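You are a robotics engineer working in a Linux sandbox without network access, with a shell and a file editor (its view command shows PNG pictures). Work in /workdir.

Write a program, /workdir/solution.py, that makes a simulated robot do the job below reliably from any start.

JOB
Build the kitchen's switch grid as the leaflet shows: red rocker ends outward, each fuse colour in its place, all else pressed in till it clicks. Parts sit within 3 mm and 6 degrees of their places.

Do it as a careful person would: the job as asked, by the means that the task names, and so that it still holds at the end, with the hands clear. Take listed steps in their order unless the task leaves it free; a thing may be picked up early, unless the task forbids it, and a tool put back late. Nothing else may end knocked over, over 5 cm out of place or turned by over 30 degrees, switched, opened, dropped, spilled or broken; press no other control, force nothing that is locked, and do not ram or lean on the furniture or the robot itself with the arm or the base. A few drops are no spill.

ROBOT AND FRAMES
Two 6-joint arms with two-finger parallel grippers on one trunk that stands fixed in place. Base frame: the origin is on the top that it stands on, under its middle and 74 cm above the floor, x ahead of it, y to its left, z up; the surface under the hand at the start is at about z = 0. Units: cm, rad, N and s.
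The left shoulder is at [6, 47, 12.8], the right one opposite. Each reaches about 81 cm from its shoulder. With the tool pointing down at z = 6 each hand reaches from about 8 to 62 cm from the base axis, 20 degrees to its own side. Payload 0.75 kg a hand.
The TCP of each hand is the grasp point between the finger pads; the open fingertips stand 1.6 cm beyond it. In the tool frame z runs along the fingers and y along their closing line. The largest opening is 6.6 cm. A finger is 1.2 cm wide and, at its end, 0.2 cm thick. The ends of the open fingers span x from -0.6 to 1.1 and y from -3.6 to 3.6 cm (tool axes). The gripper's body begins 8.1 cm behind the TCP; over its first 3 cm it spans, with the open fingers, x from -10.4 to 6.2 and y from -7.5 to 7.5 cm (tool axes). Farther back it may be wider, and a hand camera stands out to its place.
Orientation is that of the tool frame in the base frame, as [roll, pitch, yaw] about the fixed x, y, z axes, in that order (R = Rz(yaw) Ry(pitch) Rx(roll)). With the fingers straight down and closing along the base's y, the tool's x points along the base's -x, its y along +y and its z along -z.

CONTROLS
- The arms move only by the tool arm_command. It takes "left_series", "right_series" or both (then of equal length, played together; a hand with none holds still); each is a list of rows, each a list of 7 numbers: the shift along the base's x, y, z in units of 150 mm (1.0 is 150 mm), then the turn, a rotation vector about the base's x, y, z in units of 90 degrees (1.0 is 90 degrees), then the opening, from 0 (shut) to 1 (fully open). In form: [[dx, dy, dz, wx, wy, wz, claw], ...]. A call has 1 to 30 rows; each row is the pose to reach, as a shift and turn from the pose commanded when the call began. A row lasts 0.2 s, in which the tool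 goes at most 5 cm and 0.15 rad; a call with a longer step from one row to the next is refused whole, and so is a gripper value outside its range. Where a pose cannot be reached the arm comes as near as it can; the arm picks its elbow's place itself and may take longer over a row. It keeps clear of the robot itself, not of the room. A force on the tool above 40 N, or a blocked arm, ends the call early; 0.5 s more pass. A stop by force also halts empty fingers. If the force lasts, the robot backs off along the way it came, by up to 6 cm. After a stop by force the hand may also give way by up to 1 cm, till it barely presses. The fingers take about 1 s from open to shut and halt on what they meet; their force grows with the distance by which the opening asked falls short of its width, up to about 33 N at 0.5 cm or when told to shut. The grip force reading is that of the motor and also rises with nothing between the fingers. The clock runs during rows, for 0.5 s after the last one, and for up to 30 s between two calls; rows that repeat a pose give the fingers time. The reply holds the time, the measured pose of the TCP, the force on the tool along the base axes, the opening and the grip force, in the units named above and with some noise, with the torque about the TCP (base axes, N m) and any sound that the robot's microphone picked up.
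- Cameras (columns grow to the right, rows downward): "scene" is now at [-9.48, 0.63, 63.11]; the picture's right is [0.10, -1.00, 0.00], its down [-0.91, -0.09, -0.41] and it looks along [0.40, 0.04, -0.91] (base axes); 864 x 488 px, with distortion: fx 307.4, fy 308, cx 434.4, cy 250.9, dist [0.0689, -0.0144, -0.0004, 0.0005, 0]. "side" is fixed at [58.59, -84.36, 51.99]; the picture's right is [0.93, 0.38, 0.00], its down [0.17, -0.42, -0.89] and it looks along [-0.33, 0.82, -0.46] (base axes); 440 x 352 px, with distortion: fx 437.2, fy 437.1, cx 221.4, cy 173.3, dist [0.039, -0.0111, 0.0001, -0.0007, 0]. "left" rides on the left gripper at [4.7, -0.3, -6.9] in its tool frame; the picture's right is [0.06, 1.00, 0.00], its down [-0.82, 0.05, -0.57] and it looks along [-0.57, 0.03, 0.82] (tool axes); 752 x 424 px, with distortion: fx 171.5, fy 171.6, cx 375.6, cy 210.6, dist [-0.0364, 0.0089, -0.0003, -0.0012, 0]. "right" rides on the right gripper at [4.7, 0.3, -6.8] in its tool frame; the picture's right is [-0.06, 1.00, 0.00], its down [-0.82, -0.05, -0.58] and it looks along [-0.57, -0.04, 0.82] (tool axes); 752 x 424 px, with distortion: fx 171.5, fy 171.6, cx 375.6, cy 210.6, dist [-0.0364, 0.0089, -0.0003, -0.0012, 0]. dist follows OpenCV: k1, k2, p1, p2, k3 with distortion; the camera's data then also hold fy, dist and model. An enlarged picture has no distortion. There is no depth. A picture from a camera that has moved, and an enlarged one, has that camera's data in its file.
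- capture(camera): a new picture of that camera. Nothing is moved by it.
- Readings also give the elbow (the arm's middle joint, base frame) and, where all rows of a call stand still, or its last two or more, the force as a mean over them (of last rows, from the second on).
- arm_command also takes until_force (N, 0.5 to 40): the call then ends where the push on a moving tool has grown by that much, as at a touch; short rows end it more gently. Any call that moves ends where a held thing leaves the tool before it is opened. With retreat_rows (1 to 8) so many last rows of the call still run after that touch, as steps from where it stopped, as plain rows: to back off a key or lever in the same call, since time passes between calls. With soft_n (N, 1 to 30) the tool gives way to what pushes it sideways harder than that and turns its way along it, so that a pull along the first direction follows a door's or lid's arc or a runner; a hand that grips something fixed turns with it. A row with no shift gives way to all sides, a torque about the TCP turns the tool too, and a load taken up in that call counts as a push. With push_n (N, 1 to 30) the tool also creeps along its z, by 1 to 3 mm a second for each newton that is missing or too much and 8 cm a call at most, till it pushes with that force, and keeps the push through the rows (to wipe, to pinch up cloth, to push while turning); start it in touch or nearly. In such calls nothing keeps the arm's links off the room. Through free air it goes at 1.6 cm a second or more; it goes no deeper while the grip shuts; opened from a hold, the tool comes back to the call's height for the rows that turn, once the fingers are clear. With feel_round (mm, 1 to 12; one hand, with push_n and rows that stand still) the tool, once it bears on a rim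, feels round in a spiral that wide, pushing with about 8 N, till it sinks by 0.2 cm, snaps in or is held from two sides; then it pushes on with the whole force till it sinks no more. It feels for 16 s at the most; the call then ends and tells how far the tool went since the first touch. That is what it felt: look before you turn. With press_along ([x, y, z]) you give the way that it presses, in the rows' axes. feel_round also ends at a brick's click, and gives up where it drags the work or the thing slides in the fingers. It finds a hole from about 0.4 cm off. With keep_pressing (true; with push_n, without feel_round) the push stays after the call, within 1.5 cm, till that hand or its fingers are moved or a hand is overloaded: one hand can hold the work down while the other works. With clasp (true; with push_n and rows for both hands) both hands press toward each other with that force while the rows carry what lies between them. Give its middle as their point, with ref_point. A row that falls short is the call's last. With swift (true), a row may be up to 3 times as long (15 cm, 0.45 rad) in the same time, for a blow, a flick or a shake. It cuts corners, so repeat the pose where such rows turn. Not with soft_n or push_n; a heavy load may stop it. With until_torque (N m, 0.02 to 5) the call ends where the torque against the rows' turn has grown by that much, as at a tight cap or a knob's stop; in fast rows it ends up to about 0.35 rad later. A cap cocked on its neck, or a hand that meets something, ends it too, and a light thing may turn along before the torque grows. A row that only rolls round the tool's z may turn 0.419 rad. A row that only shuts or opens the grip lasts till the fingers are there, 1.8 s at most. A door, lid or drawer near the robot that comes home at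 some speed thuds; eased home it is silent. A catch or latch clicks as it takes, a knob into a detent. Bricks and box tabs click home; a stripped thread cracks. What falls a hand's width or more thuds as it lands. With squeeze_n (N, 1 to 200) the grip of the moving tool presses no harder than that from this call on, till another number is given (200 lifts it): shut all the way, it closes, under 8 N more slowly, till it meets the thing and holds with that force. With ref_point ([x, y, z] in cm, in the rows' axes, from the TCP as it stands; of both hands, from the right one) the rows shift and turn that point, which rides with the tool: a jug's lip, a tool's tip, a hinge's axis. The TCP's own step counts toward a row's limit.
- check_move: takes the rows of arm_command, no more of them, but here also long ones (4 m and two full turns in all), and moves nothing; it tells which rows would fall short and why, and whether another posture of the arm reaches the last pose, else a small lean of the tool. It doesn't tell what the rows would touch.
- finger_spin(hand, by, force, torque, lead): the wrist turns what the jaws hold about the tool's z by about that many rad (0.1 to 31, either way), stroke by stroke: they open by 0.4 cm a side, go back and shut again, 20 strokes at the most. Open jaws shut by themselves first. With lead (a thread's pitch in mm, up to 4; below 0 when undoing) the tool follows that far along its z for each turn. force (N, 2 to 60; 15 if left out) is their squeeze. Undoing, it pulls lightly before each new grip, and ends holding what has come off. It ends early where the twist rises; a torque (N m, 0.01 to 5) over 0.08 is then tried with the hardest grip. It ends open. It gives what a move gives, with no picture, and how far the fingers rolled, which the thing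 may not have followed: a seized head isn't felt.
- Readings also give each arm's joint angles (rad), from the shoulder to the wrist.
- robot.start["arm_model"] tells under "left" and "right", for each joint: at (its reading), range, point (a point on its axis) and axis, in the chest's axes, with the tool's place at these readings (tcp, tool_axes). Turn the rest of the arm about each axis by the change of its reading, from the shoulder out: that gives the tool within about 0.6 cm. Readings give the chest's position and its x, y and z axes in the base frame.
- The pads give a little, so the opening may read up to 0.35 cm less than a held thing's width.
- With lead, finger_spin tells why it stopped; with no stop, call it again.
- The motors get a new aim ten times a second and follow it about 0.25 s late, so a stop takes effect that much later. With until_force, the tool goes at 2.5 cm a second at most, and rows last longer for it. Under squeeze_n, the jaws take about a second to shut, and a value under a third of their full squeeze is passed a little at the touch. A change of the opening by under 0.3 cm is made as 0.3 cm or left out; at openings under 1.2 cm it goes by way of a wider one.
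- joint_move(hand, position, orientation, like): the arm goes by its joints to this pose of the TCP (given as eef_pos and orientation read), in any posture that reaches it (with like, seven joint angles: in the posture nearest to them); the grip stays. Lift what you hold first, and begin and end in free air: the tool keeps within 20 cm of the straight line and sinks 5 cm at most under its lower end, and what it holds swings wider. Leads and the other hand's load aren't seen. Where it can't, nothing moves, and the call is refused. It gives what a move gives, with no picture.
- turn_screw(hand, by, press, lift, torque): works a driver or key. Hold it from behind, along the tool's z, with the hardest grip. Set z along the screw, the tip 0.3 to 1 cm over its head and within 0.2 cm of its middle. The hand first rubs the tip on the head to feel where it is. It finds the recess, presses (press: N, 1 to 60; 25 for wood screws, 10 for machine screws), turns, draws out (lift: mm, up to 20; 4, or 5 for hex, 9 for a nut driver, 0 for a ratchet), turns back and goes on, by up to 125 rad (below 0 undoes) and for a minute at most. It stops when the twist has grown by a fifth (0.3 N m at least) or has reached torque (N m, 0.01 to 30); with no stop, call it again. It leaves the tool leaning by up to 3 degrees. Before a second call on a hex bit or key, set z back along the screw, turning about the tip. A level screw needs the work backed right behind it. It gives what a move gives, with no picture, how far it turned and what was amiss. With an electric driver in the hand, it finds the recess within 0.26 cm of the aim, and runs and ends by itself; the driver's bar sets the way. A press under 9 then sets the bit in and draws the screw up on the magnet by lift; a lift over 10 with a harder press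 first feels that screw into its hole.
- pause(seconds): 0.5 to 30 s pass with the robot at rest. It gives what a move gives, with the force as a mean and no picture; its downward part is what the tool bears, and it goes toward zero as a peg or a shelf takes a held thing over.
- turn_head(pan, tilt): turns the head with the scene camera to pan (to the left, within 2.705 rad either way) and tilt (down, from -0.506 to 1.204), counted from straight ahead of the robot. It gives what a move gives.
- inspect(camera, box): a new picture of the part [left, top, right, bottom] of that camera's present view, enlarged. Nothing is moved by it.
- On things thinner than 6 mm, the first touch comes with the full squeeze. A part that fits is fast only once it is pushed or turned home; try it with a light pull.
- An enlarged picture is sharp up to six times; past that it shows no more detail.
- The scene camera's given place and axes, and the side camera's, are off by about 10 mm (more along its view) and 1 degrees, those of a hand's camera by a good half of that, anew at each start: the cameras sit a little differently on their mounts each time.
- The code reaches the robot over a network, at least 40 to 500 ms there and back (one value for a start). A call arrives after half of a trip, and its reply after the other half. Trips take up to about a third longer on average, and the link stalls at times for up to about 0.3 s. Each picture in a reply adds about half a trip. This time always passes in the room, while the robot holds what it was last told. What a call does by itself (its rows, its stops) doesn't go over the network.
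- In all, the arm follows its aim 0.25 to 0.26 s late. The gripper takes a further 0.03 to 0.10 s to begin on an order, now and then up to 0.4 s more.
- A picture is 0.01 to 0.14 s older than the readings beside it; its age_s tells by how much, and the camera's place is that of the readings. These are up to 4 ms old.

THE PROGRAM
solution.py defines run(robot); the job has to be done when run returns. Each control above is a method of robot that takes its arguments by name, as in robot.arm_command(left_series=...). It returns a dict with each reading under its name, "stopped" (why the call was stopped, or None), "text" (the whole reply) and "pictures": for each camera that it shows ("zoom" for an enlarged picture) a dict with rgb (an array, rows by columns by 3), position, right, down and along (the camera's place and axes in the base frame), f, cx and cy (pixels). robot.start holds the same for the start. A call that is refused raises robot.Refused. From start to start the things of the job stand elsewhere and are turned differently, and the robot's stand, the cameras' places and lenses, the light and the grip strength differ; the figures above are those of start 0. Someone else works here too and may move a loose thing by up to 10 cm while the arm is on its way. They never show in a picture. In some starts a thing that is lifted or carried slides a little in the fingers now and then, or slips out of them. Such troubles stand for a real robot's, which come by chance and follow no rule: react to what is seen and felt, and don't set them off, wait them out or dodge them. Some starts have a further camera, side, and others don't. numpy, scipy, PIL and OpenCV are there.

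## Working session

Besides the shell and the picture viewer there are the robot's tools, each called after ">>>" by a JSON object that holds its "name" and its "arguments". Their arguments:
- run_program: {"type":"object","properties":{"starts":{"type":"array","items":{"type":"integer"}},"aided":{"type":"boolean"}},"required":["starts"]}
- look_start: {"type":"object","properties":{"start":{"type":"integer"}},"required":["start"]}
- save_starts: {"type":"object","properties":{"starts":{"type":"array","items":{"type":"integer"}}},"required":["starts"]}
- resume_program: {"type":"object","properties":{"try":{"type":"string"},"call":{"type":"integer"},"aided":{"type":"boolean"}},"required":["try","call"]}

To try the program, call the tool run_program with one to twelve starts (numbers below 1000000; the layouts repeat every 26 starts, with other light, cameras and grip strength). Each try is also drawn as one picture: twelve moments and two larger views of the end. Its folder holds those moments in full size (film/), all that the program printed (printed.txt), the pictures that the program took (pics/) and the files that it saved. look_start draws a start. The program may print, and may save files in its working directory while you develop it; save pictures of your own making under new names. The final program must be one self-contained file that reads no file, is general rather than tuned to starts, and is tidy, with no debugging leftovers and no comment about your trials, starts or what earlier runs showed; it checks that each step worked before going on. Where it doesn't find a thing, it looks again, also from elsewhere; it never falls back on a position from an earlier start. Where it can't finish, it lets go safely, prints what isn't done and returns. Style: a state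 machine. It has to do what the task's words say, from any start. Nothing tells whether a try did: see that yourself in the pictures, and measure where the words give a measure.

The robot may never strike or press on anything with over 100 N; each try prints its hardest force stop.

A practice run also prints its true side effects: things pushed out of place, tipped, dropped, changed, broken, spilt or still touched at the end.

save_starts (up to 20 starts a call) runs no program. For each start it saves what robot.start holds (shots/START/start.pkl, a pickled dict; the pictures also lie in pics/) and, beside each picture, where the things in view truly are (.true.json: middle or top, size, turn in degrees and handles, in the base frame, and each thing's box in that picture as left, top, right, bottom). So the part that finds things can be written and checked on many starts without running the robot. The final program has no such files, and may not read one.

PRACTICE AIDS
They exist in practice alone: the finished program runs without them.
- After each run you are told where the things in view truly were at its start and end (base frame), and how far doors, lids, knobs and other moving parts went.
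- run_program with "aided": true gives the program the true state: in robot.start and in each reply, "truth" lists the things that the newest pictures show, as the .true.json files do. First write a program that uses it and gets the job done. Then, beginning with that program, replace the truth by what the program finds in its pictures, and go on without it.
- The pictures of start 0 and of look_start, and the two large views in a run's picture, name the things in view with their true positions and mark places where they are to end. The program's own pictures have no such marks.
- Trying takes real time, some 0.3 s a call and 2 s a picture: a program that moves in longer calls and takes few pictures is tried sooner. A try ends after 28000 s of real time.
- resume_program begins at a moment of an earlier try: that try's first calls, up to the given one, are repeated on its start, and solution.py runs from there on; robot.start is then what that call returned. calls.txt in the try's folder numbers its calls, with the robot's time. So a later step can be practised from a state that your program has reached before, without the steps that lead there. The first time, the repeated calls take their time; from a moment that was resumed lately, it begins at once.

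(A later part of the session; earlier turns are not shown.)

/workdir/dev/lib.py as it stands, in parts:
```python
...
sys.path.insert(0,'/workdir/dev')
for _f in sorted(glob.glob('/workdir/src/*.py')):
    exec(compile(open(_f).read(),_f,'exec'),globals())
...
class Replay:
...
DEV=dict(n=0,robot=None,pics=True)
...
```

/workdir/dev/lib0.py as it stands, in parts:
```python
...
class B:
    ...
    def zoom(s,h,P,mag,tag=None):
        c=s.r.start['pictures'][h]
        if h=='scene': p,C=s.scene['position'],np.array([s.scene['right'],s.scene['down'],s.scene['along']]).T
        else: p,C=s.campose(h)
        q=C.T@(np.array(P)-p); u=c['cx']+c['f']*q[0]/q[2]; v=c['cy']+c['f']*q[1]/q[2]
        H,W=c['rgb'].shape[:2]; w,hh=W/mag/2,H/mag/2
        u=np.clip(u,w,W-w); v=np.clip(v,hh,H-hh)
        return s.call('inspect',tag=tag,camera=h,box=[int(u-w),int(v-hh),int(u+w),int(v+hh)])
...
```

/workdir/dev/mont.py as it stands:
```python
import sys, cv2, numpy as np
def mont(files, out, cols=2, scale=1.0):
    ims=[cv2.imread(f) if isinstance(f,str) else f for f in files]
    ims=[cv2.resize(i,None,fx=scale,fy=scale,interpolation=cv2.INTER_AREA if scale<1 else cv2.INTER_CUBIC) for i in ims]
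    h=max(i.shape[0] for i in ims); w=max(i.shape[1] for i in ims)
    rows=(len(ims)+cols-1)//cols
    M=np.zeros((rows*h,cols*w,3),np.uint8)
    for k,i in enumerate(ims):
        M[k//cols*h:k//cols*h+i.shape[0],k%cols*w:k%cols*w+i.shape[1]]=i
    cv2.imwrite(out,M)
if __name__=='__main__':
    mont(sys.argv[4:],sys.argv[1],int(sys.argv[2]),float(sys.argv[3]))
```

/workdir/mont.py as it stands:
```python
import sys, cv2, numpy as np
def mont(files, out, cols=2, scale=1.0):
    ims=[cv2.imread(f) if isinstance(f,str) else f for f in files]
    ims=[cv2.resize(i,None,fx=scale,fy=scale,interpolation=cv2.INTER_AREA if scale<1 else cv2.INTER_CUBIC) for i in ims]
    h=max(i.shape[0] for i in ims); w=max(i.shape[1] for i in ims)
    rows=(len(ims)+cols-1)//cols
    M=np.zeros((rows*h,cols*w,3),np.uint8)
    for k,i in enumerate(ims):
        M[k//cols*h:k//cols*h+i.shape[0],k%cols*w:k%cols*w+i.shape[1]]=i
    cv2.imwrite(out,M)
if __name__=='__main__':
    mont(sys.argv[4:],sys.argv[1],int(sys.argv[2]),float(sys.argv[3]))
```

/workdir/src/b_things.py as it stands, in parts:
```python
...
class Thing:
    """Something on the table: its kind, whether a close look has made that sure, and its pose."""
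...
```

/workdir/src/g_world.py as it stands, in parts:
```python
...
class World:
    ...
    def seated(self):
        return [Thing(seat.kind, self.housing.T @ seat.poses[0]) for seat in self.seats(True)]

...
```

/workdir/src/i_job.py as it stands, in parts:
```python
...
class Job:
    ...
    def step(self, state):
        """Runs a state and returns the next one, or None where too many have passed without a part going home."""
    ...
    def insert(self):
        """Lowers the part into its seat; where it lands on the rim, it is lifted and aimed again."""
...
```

```bash
cd /workdir; python - <<'E'
import cv2,glob,numpy as np
from dev.mont import mont
fs=sorted(glob.glob('runs/003_start0/pics/*zoom.png'))
mont(fs,'v/a.png',4,0.35)
print(fs)
E
```

```text
['runs/003_start0/pics/004_zoom.png', 'runs/003_start0/pics/005_zoom.png', 'runs/003_start0/pics/006_zoom.png', 'runs/003_start0/pics/007_zoom.png', 'runs/003_start0/pics/008_zoom.png', 'runs/003_start0/pics/011_zoom.png', 'runs/003_start0/pics/012_zoom.png', 'runs/003_start0/pics/013_zoom.png', 'runs/003_start0/pics/014_zoom.png', 'runs/003_start0/pics/015_zoom.png']
```

View /workdir/v/a.png

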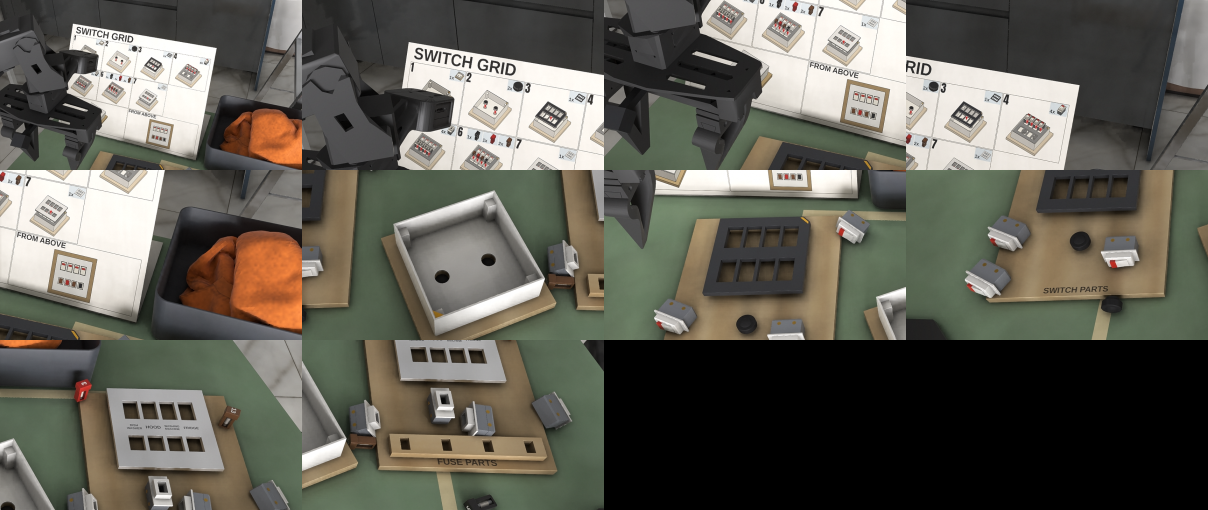

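```bash
cd /workdir; ls runs/004_start1/pics/*zoom.png runs/005_start0/pics/*zoom.png runs/006_start1/pics/*zoom.png | wc -l; python - <<'E'
import cv2,glob,numpy as np
from dev.mont import mont
a=cv2.imread('runs/003_start0/pics/006_zoom.png')[0:300,250:800]
b=cv2.imread('runs/003_start0/pics/005_zoom.png')[188:488,250:800]
mont([a,b],'v/a.png',1,2.2)
E
```

```text
38ls: cannot access 'runs/004_start1/pics/*zoom.png': No such file or directory
```

View /workdir/v/a.png

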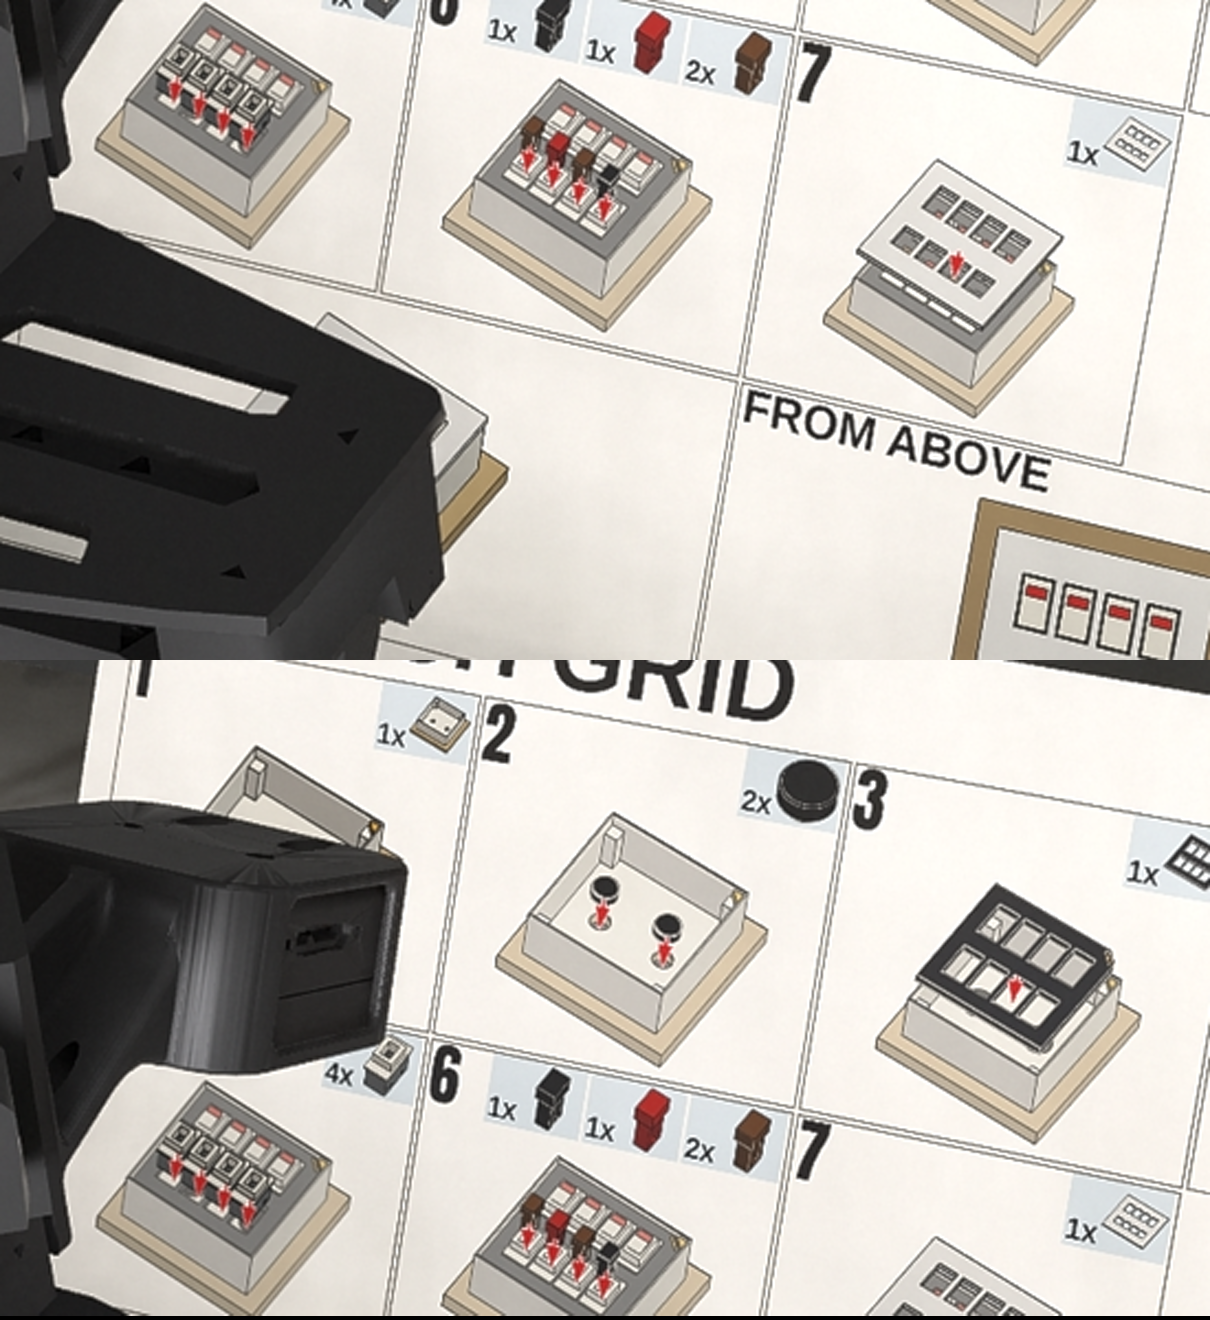

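```bash
cd /workdir; python dev/tr.py 014_start60 65 142 | grep -v 'inspect$' | cut -c1-150; sed -n '/^\[65 /,/^\[141 /p' runs/014_start60/printed.txt | grep -v -e orient -e TEXT -e '^\[' | cut -c1-200
```

```text
65 choose/approach l n10 [35.62, 27.52, 6.43] slant 2 F[1, 0, 2] w3.39 g0  
67 grasp l n2 [35.57, 27.49, 5.35] slant 2 F[0, -2, 2] w3.39 g0  
68  l n1 [35.56, 27.53, 3.55] slant 2 F[1, -1, 2] w3.39 g0  
69  l n2 [35.53, 27.57, 3.44] slant 2 F[1, -2, 5] w2.03 g33    | frame [35.4, 29.5, 2.5] y-90 t0
70 line_up l n8 [31.58, 15.58, 10.05] slant 2 F[-3, 5, -2] w2.03 g32    | frame [29.6, 15.8, 9.1] y-2 t0
72  l n3 [31.44, 4.63, 9.66] slant 2 F[-3, 6, -1] w2.03 g33    | frame [29.5, 4.9, 8.7] y-2 t0
73  inspect  | frame [29.5, 4.9, 8.8] y-2 t0
74  l n1 [31.62, 4.33, 8.47] slant 2 F[2, -2, 0] w2.03 g33    | frame [29.6, 4.6, 7.5] y-2 t0
75  inspect  | frame [29.7, 4.6, 7.5] y-2 t0
76  l n1 [31.31, 4.36, 8.05] slant 2 F[3, -5, -2] w2.03 g33    | frame [29.4, 4.6, 7.1] y-1 t0
77  inspect  | frame [29.3, 4.6, 7.1] y-1 t0
78 replan/line_up l n5 [31.28, 15.56, 10.12] slant 2 F[2, -3, 0] w2.03 g33    | frame [29.2, 15.7, 9.2] y-1 t0
79  inspect  | frame [29.2, 15.8, 9.2] y-1 t0
80  l n3 [30.57, 4.35, 9.62] slant 2 F[-3, 6, -1] w2.03 g33    | frame [28.6, 4.6, 8.7] y-2 t0
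82  l n1 [30.47, 4.35, 8.61] slant 2 F[1, -1, 2] w2.03 g33    | frame [28.5, 4.7, 7.7] y-2 t0
84 replan/line_up l n5 [30.37, 15.6, 9.59] slant 2 F[2, -4, 0] w2.03 g34    | frame [28.3, 15.8, 8.7] y-1 t0
86  l n3 [29.45, 4.54, 9.52] slant 2 F[-3, 5, -2] w2.03 g33    | frame [27.5, 4.8, 8.6] y-2 t0
87  inspect  | frame [27.5, 4.7, 8.6] y-2 t0
88  l n1 [29.58, 4.28, 8.42] slant 2 F[1, -2, 1] w2.03 g33    | frame [27.6, 4.6, 7.5] y-1 t0
89  inspect  | frame [27.6, 4.6, 7.4] y-1 t0
90 replan/line_up l n4 [29.38, 15.4, 9.27] slant 2 F[3, -4, 0] w2.03 g33    | frame [27.3, 15.6, 8.4] y-1 t1
92  l n3 [28.9, 4.18, 9.37] slant 2 F[-3, 6, -2] w2.03 g33    | frame [26.9, 4.5, 8.4] y-2 t0
93  inspect  | frame [26.9, 4.4, 8.5] y-2 t0
94  l n1 [28.9, 4.21, 9.3] slant 2 F[2, -8, 0] w2.03 g33  
96  l n1 [28.84, 4.31, 8.38] slant 2 F[3, -5, 0] w2.03 g33    | frame [26.9, 4.6, 7.4] y-2 t0
98 replan/line_up/replan/set_down l n10 [35.99, 30.87, 5.81] slant 2 F[1, -1, 1] w2.03 g33    | frame [35.8, 32.8, 4.8] y-90 t2
99  inspect  | frame [35.8, 32.8, 4.7] y-90 t2
100  l n1 [35.62, 30.51, 3.86] slant 3 F[1, 0, 2] w2.07 g33    | frame [35.4, 32.4, 2.7] y-90 t2
101  l n1 [35.6, 30.5, 3.78] slant 4 F[-1, 2, 14] w2.03 g33    | frame [35.4, 32.4, 2.5] y-90 t0
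102  l n4 [35.48, 30.62, 7.1] slant 4 F[-1, 0, -3] w3.55 g0    | frame [35.4, 32.5, 2.5] y-90 t0
103 choose/approach l n2 [35.43, 28.01, 6.71] slant 2 F[-4, 3, 0] w3.24 g0  
105 grasp l n2 [35.54, 27.82, 5.9] slant 2 F[2, 0, 2] w3.24 g0  
106  l n1 [35.39, 27.8, 3.79] slant 2 F[1, -1, 2] w3.24 g0  
107  l n2 [35.37, 27.77, 3.71] slant 2 F[2, -2, 5] w2.07 g33    | frame [35.3, 32.5, 2.5] y-91 t0
108 line_up l n8 [31.94, 15.61, 10.55] slant 2 F[-3, 5, -2] w2.07 g33    | frame [27.1, 15.9, 9.3] y-2 t0
110  l n3 [31.47, 4.31, 9.85] slant 2 F[-2, 6, -1] w2.07 g34    | frame [26.7, 4.7, 8.6] y-2 t0
111  inspect  | frame [26.8, 4.6, 8.7] y-2 t0
112  l n1 [31.74, 4.21, 8.78] slant 2 F[0, -2, 1] w2.07 g33    | frame [27.0, 4.6, 7.5] y-2 t0
113  inspect  | frame [27.0, 4.6, 7.4] y-2 t0
114 insert l n2 [31.73, 4.37, 7.83] slant 2 F[1, 0, 5] w2.07 g33    | frame [27.0, 4.7, 6.9] y-1 t3
115 push_home l n2 [31.64, 4.42, 6.39] slant 2 F[1, -2, 5] w2.07 g33    | frame [27.0, 4.8, 6.1] y-1 t13
116  l n2 [31.57, 4.44, 8.43] slant 2 F[0, 0, -4] w2.03 g33    | housing [29.7, 4.8, 3.4] y-1 t0  | grommet [26.3, 4.9, 2.2] y92 t0  | grommet [33.1, 
117 line_up l n4 [32.46, 15.17, 9.9] slant 2 F[3, -4, -1] w2.03 g33    | frame [27.7, 15.4, 9.6] y-1 t13
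119  l n3 [31.65, 4.61, 10.01] slant 2 F[-4, 6, -2] w2.03 g33    | frame [27.0, 4.9, 9.7] y-1 t13
121 replan/line_up l n5 [31.65, 15.38, 10.08] slant 14 F[4, -4, -1] w2.03 g32    | frame [27.1, 15.8, 8.7] y-2 t1
123  l n3 [31.03, 4.42, 10.42] slant 14 F[-2, 6, -2] w2.03 g33    | frame [26.5, 5.0, 8.9] y-2 t0
124  inspect  | frame [26.6, 4.8, 8.9] y-2 t0
125  l n1 [31.36, 4.34, 10.42] slant 14 F[-2, 4, -1] w2.03 g33    | frame [26.9, 4.8, 8.9] y-2 t0
127  l n1 [31.33, 4.34, 8.91] slant 14 F[0, -1, 1] w2.03 g33    | frame [26.9, 4.8, 7.4] y-2 t0
128  inspect  | frame [26.9, 4.9, 7.4] y-2 t0
129 insert l n1 [31.33, 4.41, 8.11] slant 14 F[-1, 0, 4] w2.07 g33    | frame [26.9, 4.9, 6.9] y-1 t3
130 push_home l n2 [31.22, 4.42, 6.55] slant 14 F[2, -4, 6] w2.07 g33    | grommet [33.1, 4.8, 2.2] y-26 t0  | frame [26.9, 4.9, 6.1] y-1 t14
131  l n2 [31.26, 4.49, 8.68] slant 14 F[1, -1, -4] w2.03 g32    | housing [29.7, 5.0, 3.4] y-1 t0  | grommet [26.3, 5.0, 2.2] y92 t0  | grommet [33.1
132 line_up l n4 [31.73, 15.48, 10.65] slant 14 F[2, -3, 0] w2.03 g34    | housing [29.7, 4.9, 3.4] y-1 t0  | frame [27.3, 15.9, 10.2] y-1 t14
134  l n3 [31.41, 4.7, 10.03] slant 15 F[-2, 5, -2] w2.03 g32    | frame [27.1, 5.2, 9.5] y-1 t13
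135  inspect  | frame [27.1, 5.1, 9.5] y-1 t13
136 replan/line_up/replan/set_down l n11 [35.08, 28.42, 6.24] slant 23 F[1, 0, 2] w2.03 g33    | frame [35.4, 32.5, 5.3] y-90 t0
138  l n1 [34.94, 28.43, 3.9] slant 23 F[1, -2, 2] w2.03 g33    | frame [35.3, 32.5, 2.9] y-90 t1
139  l n1 [35.02, 28.39, 3.46] slant 24 F[-1, 2, 15] w2.07 g33  
140  l n4 [34.97, 28.9, 6.15] slant 24 F[-1, 0, -3] w3.63 g0  
141 choose/approach l n5 [35.22, 27.86, 5.92] slant 2 F[0, 1, 1] w3.35 g0  
  PLAN left frame [35.9 28.6  2.5] tilt 0 w2.1 slant 0 -> 0 seat [29.8  3.8  6.3] cost 0.3
    examine frame sup0.57 [ 0.1 -0.  -0.   0.   0.1  0. ]
    landed [-1.2 -1.3  1.5  0.3  0.1 -0.1] [ 1.2 -1.1  2. ]
    width 2.03 of 2.10 [-0.8 -1.6  2.6  0.2  0.1 -0.1]
    housing sup 0.50 n 180 [ 0.4  0.   0.1  0.  -0.  -0.2]
    hold sup 0.56 n 280 q1.38 [-0.  -0.1 -0.3 -0.4 -0.1  0. ]
    housing sup 0.14 n 41 [ 0.  -0.4 -0.   0.   0.  -0. ]
    over [-2.3  1.7 -0.6  0.2  0.1 -0.3]
    hold sup 0.32 n 317 q1.16 [-4.9  0.   0.1  0.   0.1  0. ]
    housing sup 0.02 n 11 [ 0.1 -0.1  0.   0.   0.   0. ]
    over [ 4.1 -0.8  0.3 -0.1  0.1 -0.3]
    hold sup 0.24 n 317 q1.08 [-3.4 -0.1  0.  -0.   0.  -0. ]
  PLAN left frame [35.9 28.6  2.5] tilt 0 w2.1 slant 0 -> 0 seat [29.8  3.8  6.3] cost 0.0
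    housing sup 0.47 n 180 [ 0.   0.1  0.1 -0.  -0.   0. ]
    hold sup 0.26 n 304 q1.07 [-5.1  0.1 -0.1  0.  -0.1 -0. ]
    housing sup 0.03 n 16 [-0.2  0.1 -0.  -0.  -0.  -0.1]
    over [ 2.1 -1.3 -1.4  0.1 -0.  -0.3]
    hold sup 0.23 n 287 q1.09 [-4.3 -0.1  0.1 -0.   0.   0. ]
  PLAN left frame [35.9 28.6  2.5] tilt 0 w2.1 slant 0 -> 0 seat [29.8  3.8  6.3] cost 0.0
    housing sup 0.46 n 184 [-0.3 -0.2 -0.   0.  -0.   0. ]
    hold sup 0.27 n 279 q1.02 [-2.8  0.1 -0.1  0.1 -0.1  0. ]
    housing sup 0.16 n 18 [-0.4 -0.1  0.  -0.  -0.  -0. ]
    over [-1.5  0.4 -2.   0.1  0.1 -0.3]
    hold sup 0.25 n 277 q1.11 [-5.1 -0.1  0.  -0.   0.  -0. ]
  PLAN left frame [35.9 28.6  2.5] tilt 0 w2.1 slant 0 -> 0 seat [29.8  3.8  6.3] cost 0.0
    housing sup 0.50 n 245 [-0.1 -0.1  0.   0.  -0.  -0. ]
    hold sup 0.46 n 265 q1.20 [-2.3  0.  -0.2 -0.1 -0.2 -0.1]
    housing sup 0.00 n 0 [0. 0. 0. 0. 0. 0.]
    over [ 0.2 -3.4 -3.4  0.1  0.1 -0.1]
    hold sup 0.43 n 264 q1.18 [-0.   0.   0.1  0.   0.1  0. ]
    housing sup 0.00 n 0 [0. 0. 0. 0. 0. 0.]
    over [ 0.1 -2.2 -4.6  0.3  0.2 -0.1]
    hold sup 0.30 n 269 q1.14 [-5.  -0.   0.2  0.   0.1  0. ]
  PLAN left frame [35.9 28.6  2.5] tilt 0 w2.1 slant 0 -> 0 seat [29.8  3.8  6.3] cost 0.0
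  PLAN left frame [35.9 28.6  2.5] tilt 0 w2.1 slant 0 -> 0 spot [35.9 28.6  2.9] cost 0.0
    hold sup 0.51 n 273 q0.85 [ 5.1  0.1  0.2  0.1 -2.  -0.1]
    down [-1.3  1.5  2.8  0.3  0.4 -0. ] [-0.9  1.8 14.3]
  PLAN left frame [35.8 28.7  2.5] tilt 0 w2.1 slant 0 -> 0 seat [29.8  3.8  6.3] cost 0.3
    examine frame sup0.45 [-0.   0.  -0.1  0.  -0.  -0. ]
    landed [-0.6 -1.6 -0.8  0.1  0.2  0. ] [ 1.1 -0.9  1.7]
    width 2.07 of 2.10 [-0.9 -1.7  0.   0.1 -0.1  0. ]
    housing sup 0.51 n 181 [ 0.3  0.3  0.3  0.  -0.  -0. ]
    hold sup 0.49 n 288 q1.26 [-0.1  0.1  0.  -0.3  0.   0.3]
    housing sup 0.06 n 27 [-0.2 -0.5  0.   0.  -0.   0.2]
    over [-1.6 -2.1 -1.8  0.1  0.  -0.6]
    hold sup 0.43 n 288 q1.22 [ 0.  0.  0.  0. -0. -0.]
    housing sup 0.04 n 16 [-0.3 -0.3 -0.   0.  -0.   0.1]
    over [ 0.2 -1.3 -0.7 -0.1 -0.1 -0.1]
    peck 0 2.0 [ 0.2 -0.6 -5. ] [0.9 0.2 4.7]
    push 7 [-0.8  0.2 -7.4  0.4  0.6  0.3] [ 1.3 -1.6  4.7] 2.07
    housing sup 0.53 n 163 [ 0.   0.3  0.2 -0.   0.  -0. ]
    hold sup 0.51 n 287 q1.26 [-1.2 -0.1 -3.   0.2 12.2 -0.3]
  PLAN left frame [35.7 28.7  2.5] tilt 0 w2.1 slant 12 -> 12 seat [29.8  3.8  6.3] cost 0.1
    housing sup 0.54 n 151 [ 0.4  0.3  0.2  0.  -0.   0. ]
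    hold sup 0.49 n 287 q1.33 [ 0.   0.   0.1  0.   0.  -0. ]
    housing sup 0.08 n 35 [-0.4 -0.   0.   0.  -0.   0. ]
    over [-4.   0.1  0.8  0.2  0.1 -0.2]
    hold sup 0.47 n 287 q1.32 [-0. -0. -0.  0. -0.  0.]
    housing sup 0.05 n 31 [-0.1  0.   0.   0.  -0.  -0. ]
    over [-0.7 -0.2  1.1 -0.1 -0.1 -0.2]
    hold sup 0.43 n 287 q1.26 [ 0.  -0.   0.1 -0.   0.1  0. ]
    housing sup 0.11 n 9 [-0.1  0.1 -0.  -0.  -0.  -0. ]
    over [-1.2  0.2 -1.2 -0.3 -0.1 -0.1]
    peck 0 2.0 [-1.2  0.7 -4.8] [-0.6 -0.4  4.1]
    push 7 [-2.2  1.1 -8.4  0.2  0.4  0.2] [ 1.8 -3.9  5.6] 2.07
    housing sup 0.54 n 162 [ 0.2  0.5  0.3 -0.  -0.  -0.1]
    hold sup 0.49 n 286 q1.31 [-2.2 -0.  -2.9 -0.2 13.4 -0.2]
  PLAN left frame [35.7 28.7  2.5] tilt 0 w2.1 slant 25 -> 25 seat [29.9  3.9  6.3] cost 0.1
  PLAN left frame [35.7 28.7  2.5] tilt 0 w2.1 slant 25 -> 25 spot [35.7 28.7  2.9] cost 0.0
    hold sup 0.48 n 267 q1.18 [ 0.1  0.1  0.2  0.1  0.1 -0. ]
    down [-0.3 -0.4 -0.1 -0.2  0.3 -0.1] [-1.1  2.  15. ]
```

```bash
cd /workdir; python - <<'E'
import cv2,glob,numpy as np
from dev.mont import mont
mont([f'runs/014_start60/{n}.jpg' for n in ('d074_hold','d076_hold','d067_examine','d105_examine')],'v/a.png',2,1.0)
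E
```

```text
(no output)
```

View /workdir/v/a.png

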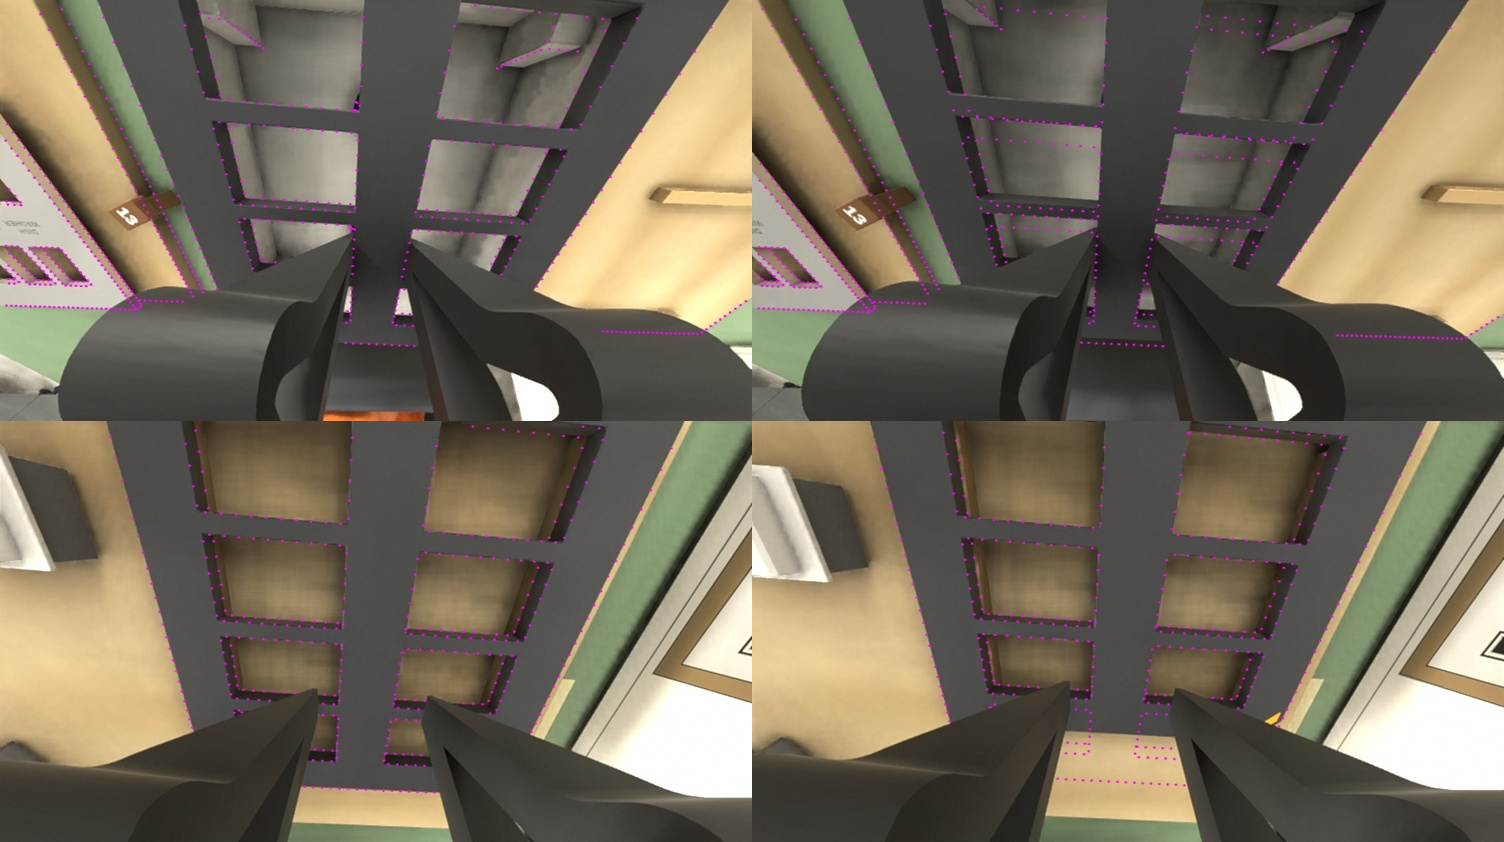

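```bash
cd /workdir; cp -r src dev/src014; sed -i "s#glob.glob('/workdir/src/\*.py')#glob.glob(os.environ.get('SRC','/workdir/src')+'/*.py')#" dev/lib.py; grep -n "SRC" dev/lib.py
mkdir -p dev/bench; cat > dev/dump.py <<'E'
# replays a run (SRC = its code) and keeps the inputs of the vision steps
import sys; sys.path.insert(0,'/workdir/dev')
import lib,copy,io,contextlib
from lib import *
run=sys.argv[1]; DEV['pics']=False
rp=Replay(run); out=[]
job=Job(rp); state=job.begin
last={}
ol=Arm.look
def look(arm,*a,**k):
    v=ol(arm,*a,**k); last['view']=v; last['call']=rp.i-1; return v
Arm.look=look
def snap(tag,arm,**k):
    w=job.world; v=last['view']; l=rp.log[last['call']]['reply']
    out.append(dict(tag=tag,run=run,call=last['call'],pic={**l['pictures']['zoom']},cast=arm.cast,T=v.T.copy(),tip=arm.tip,width=arm.width,truth=l.get('truth'),
        held=copy.copy(arm.held) and Thing(arm.held.kind,arm.held.T.copy(),arm.held.sure),large={k:Thing(t.kind,t.T.copy()) for k,t in w.large.items()},seated=w.seated(),
        loose=[Thing(t.kind,t.T.copy(),t.sure) for t in w.loose],goal=job.plan.goal.copy(),seat=copy.copy(job.plan.seat),grip=copy.copy(job.plan.grip),pick=last.get('pick'),held0=last.get('held0'),**k))
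def wrap(cls,name,pre):
    f=getattr(cls,name)
    def g(s,*a,**k):
        pre(s,*a,**k); return f(s,*a,**k)
    g.__name__=name; setattr(cls,name,g)
wrap(Job,'check_hold',lambda s,view:snap('hold',s.arm))
wrap(Job,'sight_seat',lambda s,view:snap('sight',s.arm))
wrap(World,'examine',lambda s,view,part,hand:job.plan and snap('examine',job.arm,part=Thing(part.kind,part.T.copy(),part.sure)))
f0=Job.check_seat
def check_seat(s):
    w=s.world; loose=list(w.loose); large=dict(w.large); r=f0(s); a,b=w.loose,w.large; w.loose,w.large=loose,large; snap('seat',s.arm); w.loose,w.large=a,b; return r
Job.check_seat=check_seat
g0=Job.grasp
def grasp(s):
    r=g0(s)
    if s.arm.held: last['pick']=rp.i; last['held0']=s.arm.held.T.copy()
    return r
Job.grasp=grasp
cv2.setNumThreads(1)
try:
    with contextlib.redirect_stdout(io.StringIO()):
        while state: state=job.step(state)
except End as e: print(run,e)
pickle.dump(out,open(f'dev/bench/{run}.pkl','wb')); print(run,rp.i,len(rp.log),collections.Counter(o['tag'] for o in out))
E
export OMP_NUM_THREADS=1 SRC=/workdir/dev/src014; (python dev/dump.py 014_start54; python dev/dump.py 014_start60) & (python dev/dump.py 014_start58; python dev/dump.py 014_start64); wait
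```

```text
4:for _f in sorted(glob.glob(os.environ.get('SRC','/workdir/src')+'/*.py')):
014_start58 737 742 Counter({'hold': 90, 'sight': 88, 'examine': 31, 'seat': 16})
014_start54 1136 1137 Counter({'hold': 186, 'sight': 106, 'examine': 73, 'seat': 17})
014_start64 log ends
014_start64 982 982 Counter({'hold': 128, 'examine': 70, 'sight': 63, 'seat': 7})
014_start60 690 691 Counter({'hold': 63, 'sight': 58, 'examine': 57, 'seat': 3})
```

```bash
cd /workdir; python dev/tr.py 014_start60 262 366 | grep -v 'inspect$' | cut -c1-190
```

```text
262 choose/approach l n7 [24.26, 31.79, 8.31] slant 2 F[2, -3, 1] w4.37 g0  
264 grasp l n2 [24.44, 32.05, 7.65] slant 2 F[0, -1, 2] w4.37 g0  
265  l n1 [24.52, 32.0, 5.83] slant 2 F[0, -1, 2] w4.37 g0  
266  l n1 [24.54, 32.0, 5.75] slant 2 F[1, 0, 0] w4.37 g0  
267  l n1 [24.55, 31.98, 5.73] slant 2 F[0, 1, 0] w4.37 g0  
268  l n2 [24.56, 31.97, 5.72] slant 2 F[1, 1, 4] w3.28 g33    | module [24.3, 32.2, 3.2] y-90 t0
269 line_up l n9 [34.72, 7.55, 12.71] slant 3 F[1, -1, 2] w0.00 g22  stopped in row 9 (left hand): the held thing left the tool; the comman  | module [31.7, 8.3, 7.6] y-160 t98
270 recover l n2 [34.69, 7.65, 16.2] slant 3 F[1, 0, -2] w0.00 g23    | module [31.6, 8.3, 7.6] y-163 t101
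271  l n2 [34.71, 7.66, 16.27] slant 3 F[-1, 0, -3] w0.00 g23  
272  l n7 [23.82, 46.11, 26.07] slant 2 F[2, -1, 3] w0.00 g22  
281 choose/approach l n9 [32.99, 38.75, 5.83] slant 41 F[2, -1, 2] w4.33 g0  
283 grasp l n2 [32.86, 39.53, 5.15] slant 42 F[1, -1, 3] w4.33 g0  
284  l n1 [33.06, 40.62, 3.81] slant 42 F[0, -1, 2] w4.33 g0    | module [32.6, 42.8, 1.7] y82 t68
285  l n1 [33.01, 40.66, 3.71] slant 42 F[1, -1, 2] w4.33 g0    | module [32.6, 42.8, 1.7] y83 t68
286  l n1 [32.98, 40.78, 3.61] slant 42 F[2, -1, 1] w4.33 g0    | module [32.6, 42.9, 1.7] y84 t69
287  l n2 [32.95, 40.84, 3.61] slant 42 F[0, -1, 1] w3.28 g33    | module [32.6, 43.4, 1.2] y83 t87
288 line_up l n11 [29.59, 8.6, 14.82] slant 25 F[-2, 2, -1] w0.00 g25  stopped in row 9 (left hand): the held thing left the tool; the comman  | frame [29.6, 5.2, 6.0] y-1 t0  | module [31.6
289 recover l n2 [29.59, 8.6, 14.83] slant 25 F[-1, 1, 0] w0.00 g26  
290  l n7 [23.34, 46.09, 25.46] slant 3 F[2, -2, 3] w0.00 g26  
299 choose/approach l n7 [27.69, 15.73, 7.28] slant 3 F[-1, 5, 0] w4.33 g0  
301 grasp l n2 [27.55, 15.85, 6.54] slant 2 F[2, -6, -1] w4.33 g0  
302  l n1 [27.38, 15.91, 4.52] slant 2 F[0, -2, 2] w4.33 g0  
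303  l n2 [27.36, 15.9, 4.42] slant 2 F[1, -1, 6] w3.28 g32    | module [27.2, 16.4, 2.0] y-93 t0
304 line_up l n9 [35.26, 8.44, 12.79] slant 3 F[5, -1, 8] w3.28 g33    | module [32.6, 8.5, 7.9] y0 t58  | module [34.8, 8.6, 10.3] y-1 t1
305  inspect  | module [32.6, 8.5, 7.9] y0 t57  | module [34.9, 8.6, 10.3] y-1 t1
306  l n1 [35.67, 8.37, 12.12] slant 3 F[9, -3, 16] w3.28 g33    | module [32.9, 8.5, 7.9] y-1 t44  | module [35.4, 8.6, 9.7] y-2 t6
308 replan/line_up l n4 [34.59, 7.97, 12.46] slant 15 F[4, 2, 15] w3.28 g33    | module [31.5, 8.4, 7.8] y-1 t79  | module [33.6, 8.1, 10.5] y-1 t12
310 replan/line_up l n4 [33.6, 7.81, 12.83] slant 4 F[2, 0, 19] w3.28 g33    | module [31.4, 8.4, 7.6] y-19 t86  | module [33.0, 8.0, 10.6] y-2 t4
312  l n1 [33.73, 8.0, 12.89] slant 0 F[0, 2, 30] w3.31 g33    | module [31.5, 8.4, 7.7] y-1 t83  | module [33.2, 8.1, 10.6] y-2 t4
313  inspect  | module [33.2, 8.1, 10.6] y-2 t5
314  l n1 [33.71, 7.91, 13.06] slant 5 F[0, 4, 33] w3.31 g33    | module [33.3, 8.0, 10.6] y-2 t6
315  inspect  | module [33.4, 8.0, 10.6] y-2 t8
316 replan/line_up l n2 [33.3, 7.62, 13.31] slant 15 F[0, 2, 22] w3.28 g33    | module [33.2, 7.9, 10.7] y-2 t0
318  l n1 [35.14, 8.12, 11.0] slant 17 F[6, -1, 16] w3.31 g33    | housing [29.5, 5.2, 3.4] y-1 t0  | grommet [26.1, 5.3, 2.2] y92 t0  | grommet [32.9, 5.1, 2.2] y-26 t0  | frame [29.5, 5.2,
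320  l n2 [35.66, 8.3, 10.88] slant 6 F[5, 1, 14] w3.28 g33    | housing [29.4, 5.2, 3.4] y-1 t0  | grommet [26.0, 5.2, 2.2] y92 t0  | grommet [32.8, 5.1, 2.2] y-26 t0  | frame [29.4, 5.2, 6
321  inspect  | module [35.6, 8.5, 8.5] y-2 t11
322  l n3 [34.63, 8.24, 11.09] slant 20 F[11, -5, 11] w3.28 g33    | module [32.8, 8.5, 8.1] y2 t35  | module [35.2, 8.7, 8.6] y0 t25
324 replan/set_down l n7 [22.86, 30.41, 5.85] slant 16 F[-1, 2, 10] w3.28 g33    | housing [29.0, 5.3, 3.4] y0 t0  | grommet [25.6, 5.3, 2.2] y93 t0  | grommet [32.4, 5.3, 2.2] y-25 t0  | fr
326  l n1 [23.55, 30.18, 5.79] slant 18 F[-5, 0, 15] w3.28 g34    | module [24.0, 30.0, 3.4] y-41 t23
327  l n1 [23.89, 30.14, 5.66] slant 19 F[-8, 2, 26] w3.28 g33    | module [18.4, 20.6, 2.4] y32 t86  | module [24.3, 29.9, 3.4] y-40 t23
328  l n4 [22.97, 30.59, 7.76] slant 18 F[-1, 1, -3] w4.49 g0    | module [22.9, 30.1, 2.4] y-44 t86
329 choose/approach l n4 [23.94, 30.6, 7.03] slant 4 F[-3, 1, 1] w4.49 g0    | module [22.9, 30.0, 2.4] y-42 t86
331 grasp l n2 [23.06, 30.44, 4.39] slant 6 F[1, 0, 1] w5.77 g0    | module [22.8, 29.8, 2.4] y-43 t86
332  l n1 [22.89, 30.37, 2.86] slant 6 F[-2, 6, 23] w5.73 g0  
333  l n1 [22.91, 30.28, 2.88] slant 5 F[0, 1, 4] w5.77 g0    | module [14.7, 27.9, 2.0] y170 t89  | module [22.9, 29.8, 2.4] y-43 t86
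334  l n1 [23.0, 30.03, 2.89] slant 4 F[2, -1, -2] w5.77 g0    | module [18.4, 20.5, 2.4] y32 t86  | module [22.9, 29.7, 2.4] y-43 t86
335  l n2 [22.92, 29.96, 2.92] slant 4 F[1, -2, 0] w4.49 g33    | module [22.9, 29.8, 2.5] y-42 t86
336 set_down l n4 [24.27, 30.79, 4.88] slant 7 F[-3, 2, -1] w4.49 g33    | module [24.0, 30.5, 4.2] y-87 t80
338  l n1 [24.49, 31.1, 3.15] slant 4 F[0, -2, 2] w4.49 g33    | module [24.3, 30.7, 2.6] y-84 t84
339  l n1 [24.62, 30.89, 2.96] slant 3 F[-7, 5, 18] w4.49 g33    | module [24.4, 30.6, 2.4] y-83 t87
340  l n4 [24.46, 30.99, 5.7] slant 4 F[0, 1, -2] w5.97 g0    | module [24.4, 30.5, 2.4] y-82 t86
341 choose/approach l n8 [22.55, 34.67, 5.13] slant 48 F[2, 0, 2] w4.37 g0  
343 grasp l n2 [22.57, 34.68, 4.94] slant 48 F[1, 0, 3] w4.37 g0  
344  l n1 [22.56, 34.68, 4.93] slant 48 F[2, 0, 3] w4.37 g0  
345  l n3 [21.48, 38.72, 7.53] slant 47 F[-1, -1, -3] w4.37 g0  
346 choose/approach l n13 [15.23, 20.44, 6.83] slant 39 F[0, -1, 2] w5.77 g0  
348 grasp l n2 [16.21, 19.53, 5.18] slant 38 F[-1, 5, 1] w5.77 g0    | module [18.6, 20.5, 2.5] y-145 t92
349  l n1 [17.23, 19.08, 3.59] slant 38 F[0, -1, 1] w5.77 g0    | module [20.3, 21.9, 2.5] y171 t91
350  l n1 [17.37, 19.2, 3.33] slant 38 F[-1, 1, 1] w5.77 g0    | module [20.6, 22.0, 2.4] y48 t86
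351  l n2 [17.4, 19.17, 3.23] slant 38 F[0, -1, 1] w0.00 g24    | module [20.7, 22.0, 2.4] y51 t86
352  l n2 [15.87, 18.64, 5.45] slant 38 F[0, 0, -2] w5.85 g0  
353 choose/approach l n7 [13.84, 24.79, 4.64] slant 40 F[1, -2, 2] w5.85 g0  
355 grasp l n2 [14.0, 25.11, 3.78] slant 40 F[-1, 0, 2] w5.85 g0  
356  l n1 [14.59, 25.8, 2.64] slant 39 F[-4, -7, 14] w5.81 g0  
357  l n1 [14.59, 25.82, 2.65] slant 39 F[-4, -5, 9] w5.81 g0  
358  l n1 [14.58, 25.83, 2.66] slant 39 F[-7, -5, 17] w5.85 g0  
359  l n2 [14.65, 26.03, 2.47] slant 39 F[-6, -2, 9] w4.49 g33    | module [14.5, 28.1, 1.9] y169 t89  | module [20.8, 22.0, 2.4] y51 t86  | module [24.5, 30.5, 2.4] y-82 t86
360 set_down l n11 [12.71, 27.71, 5.75] slant 56 F[0, -2, 2] w4.49 g33    | module [13.0, 29.0, 4.1] y-159 t1
362  l n1 [12.61, 27.61, 3.86] slant 56 F[1, 3, 1] w4.49 g32    | module [12.9, 28.9, 2.3] y-159 t2
363  l n1 [12.56, 27.57, 3.55] slant 57 F[1, 5, 13] w4.49 g33    | module [12.9, 28.9, 2.0] y-159 t2
364  l n4 [11.82, 27.47, 6.13] slant 57 F[2, 1, -3] w5.97 g0    | module [13.0, 28.9, 2.0] y-159 t0
365 choose/approach l n12 [12.79, 29.13, 10.87] slant 4 F[0, -3, 1] w4.37 g0  
366  l n4 [12.96, 28.71, 7.1] slant 2 F[0, 0, 1] w4.37 g0  
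```

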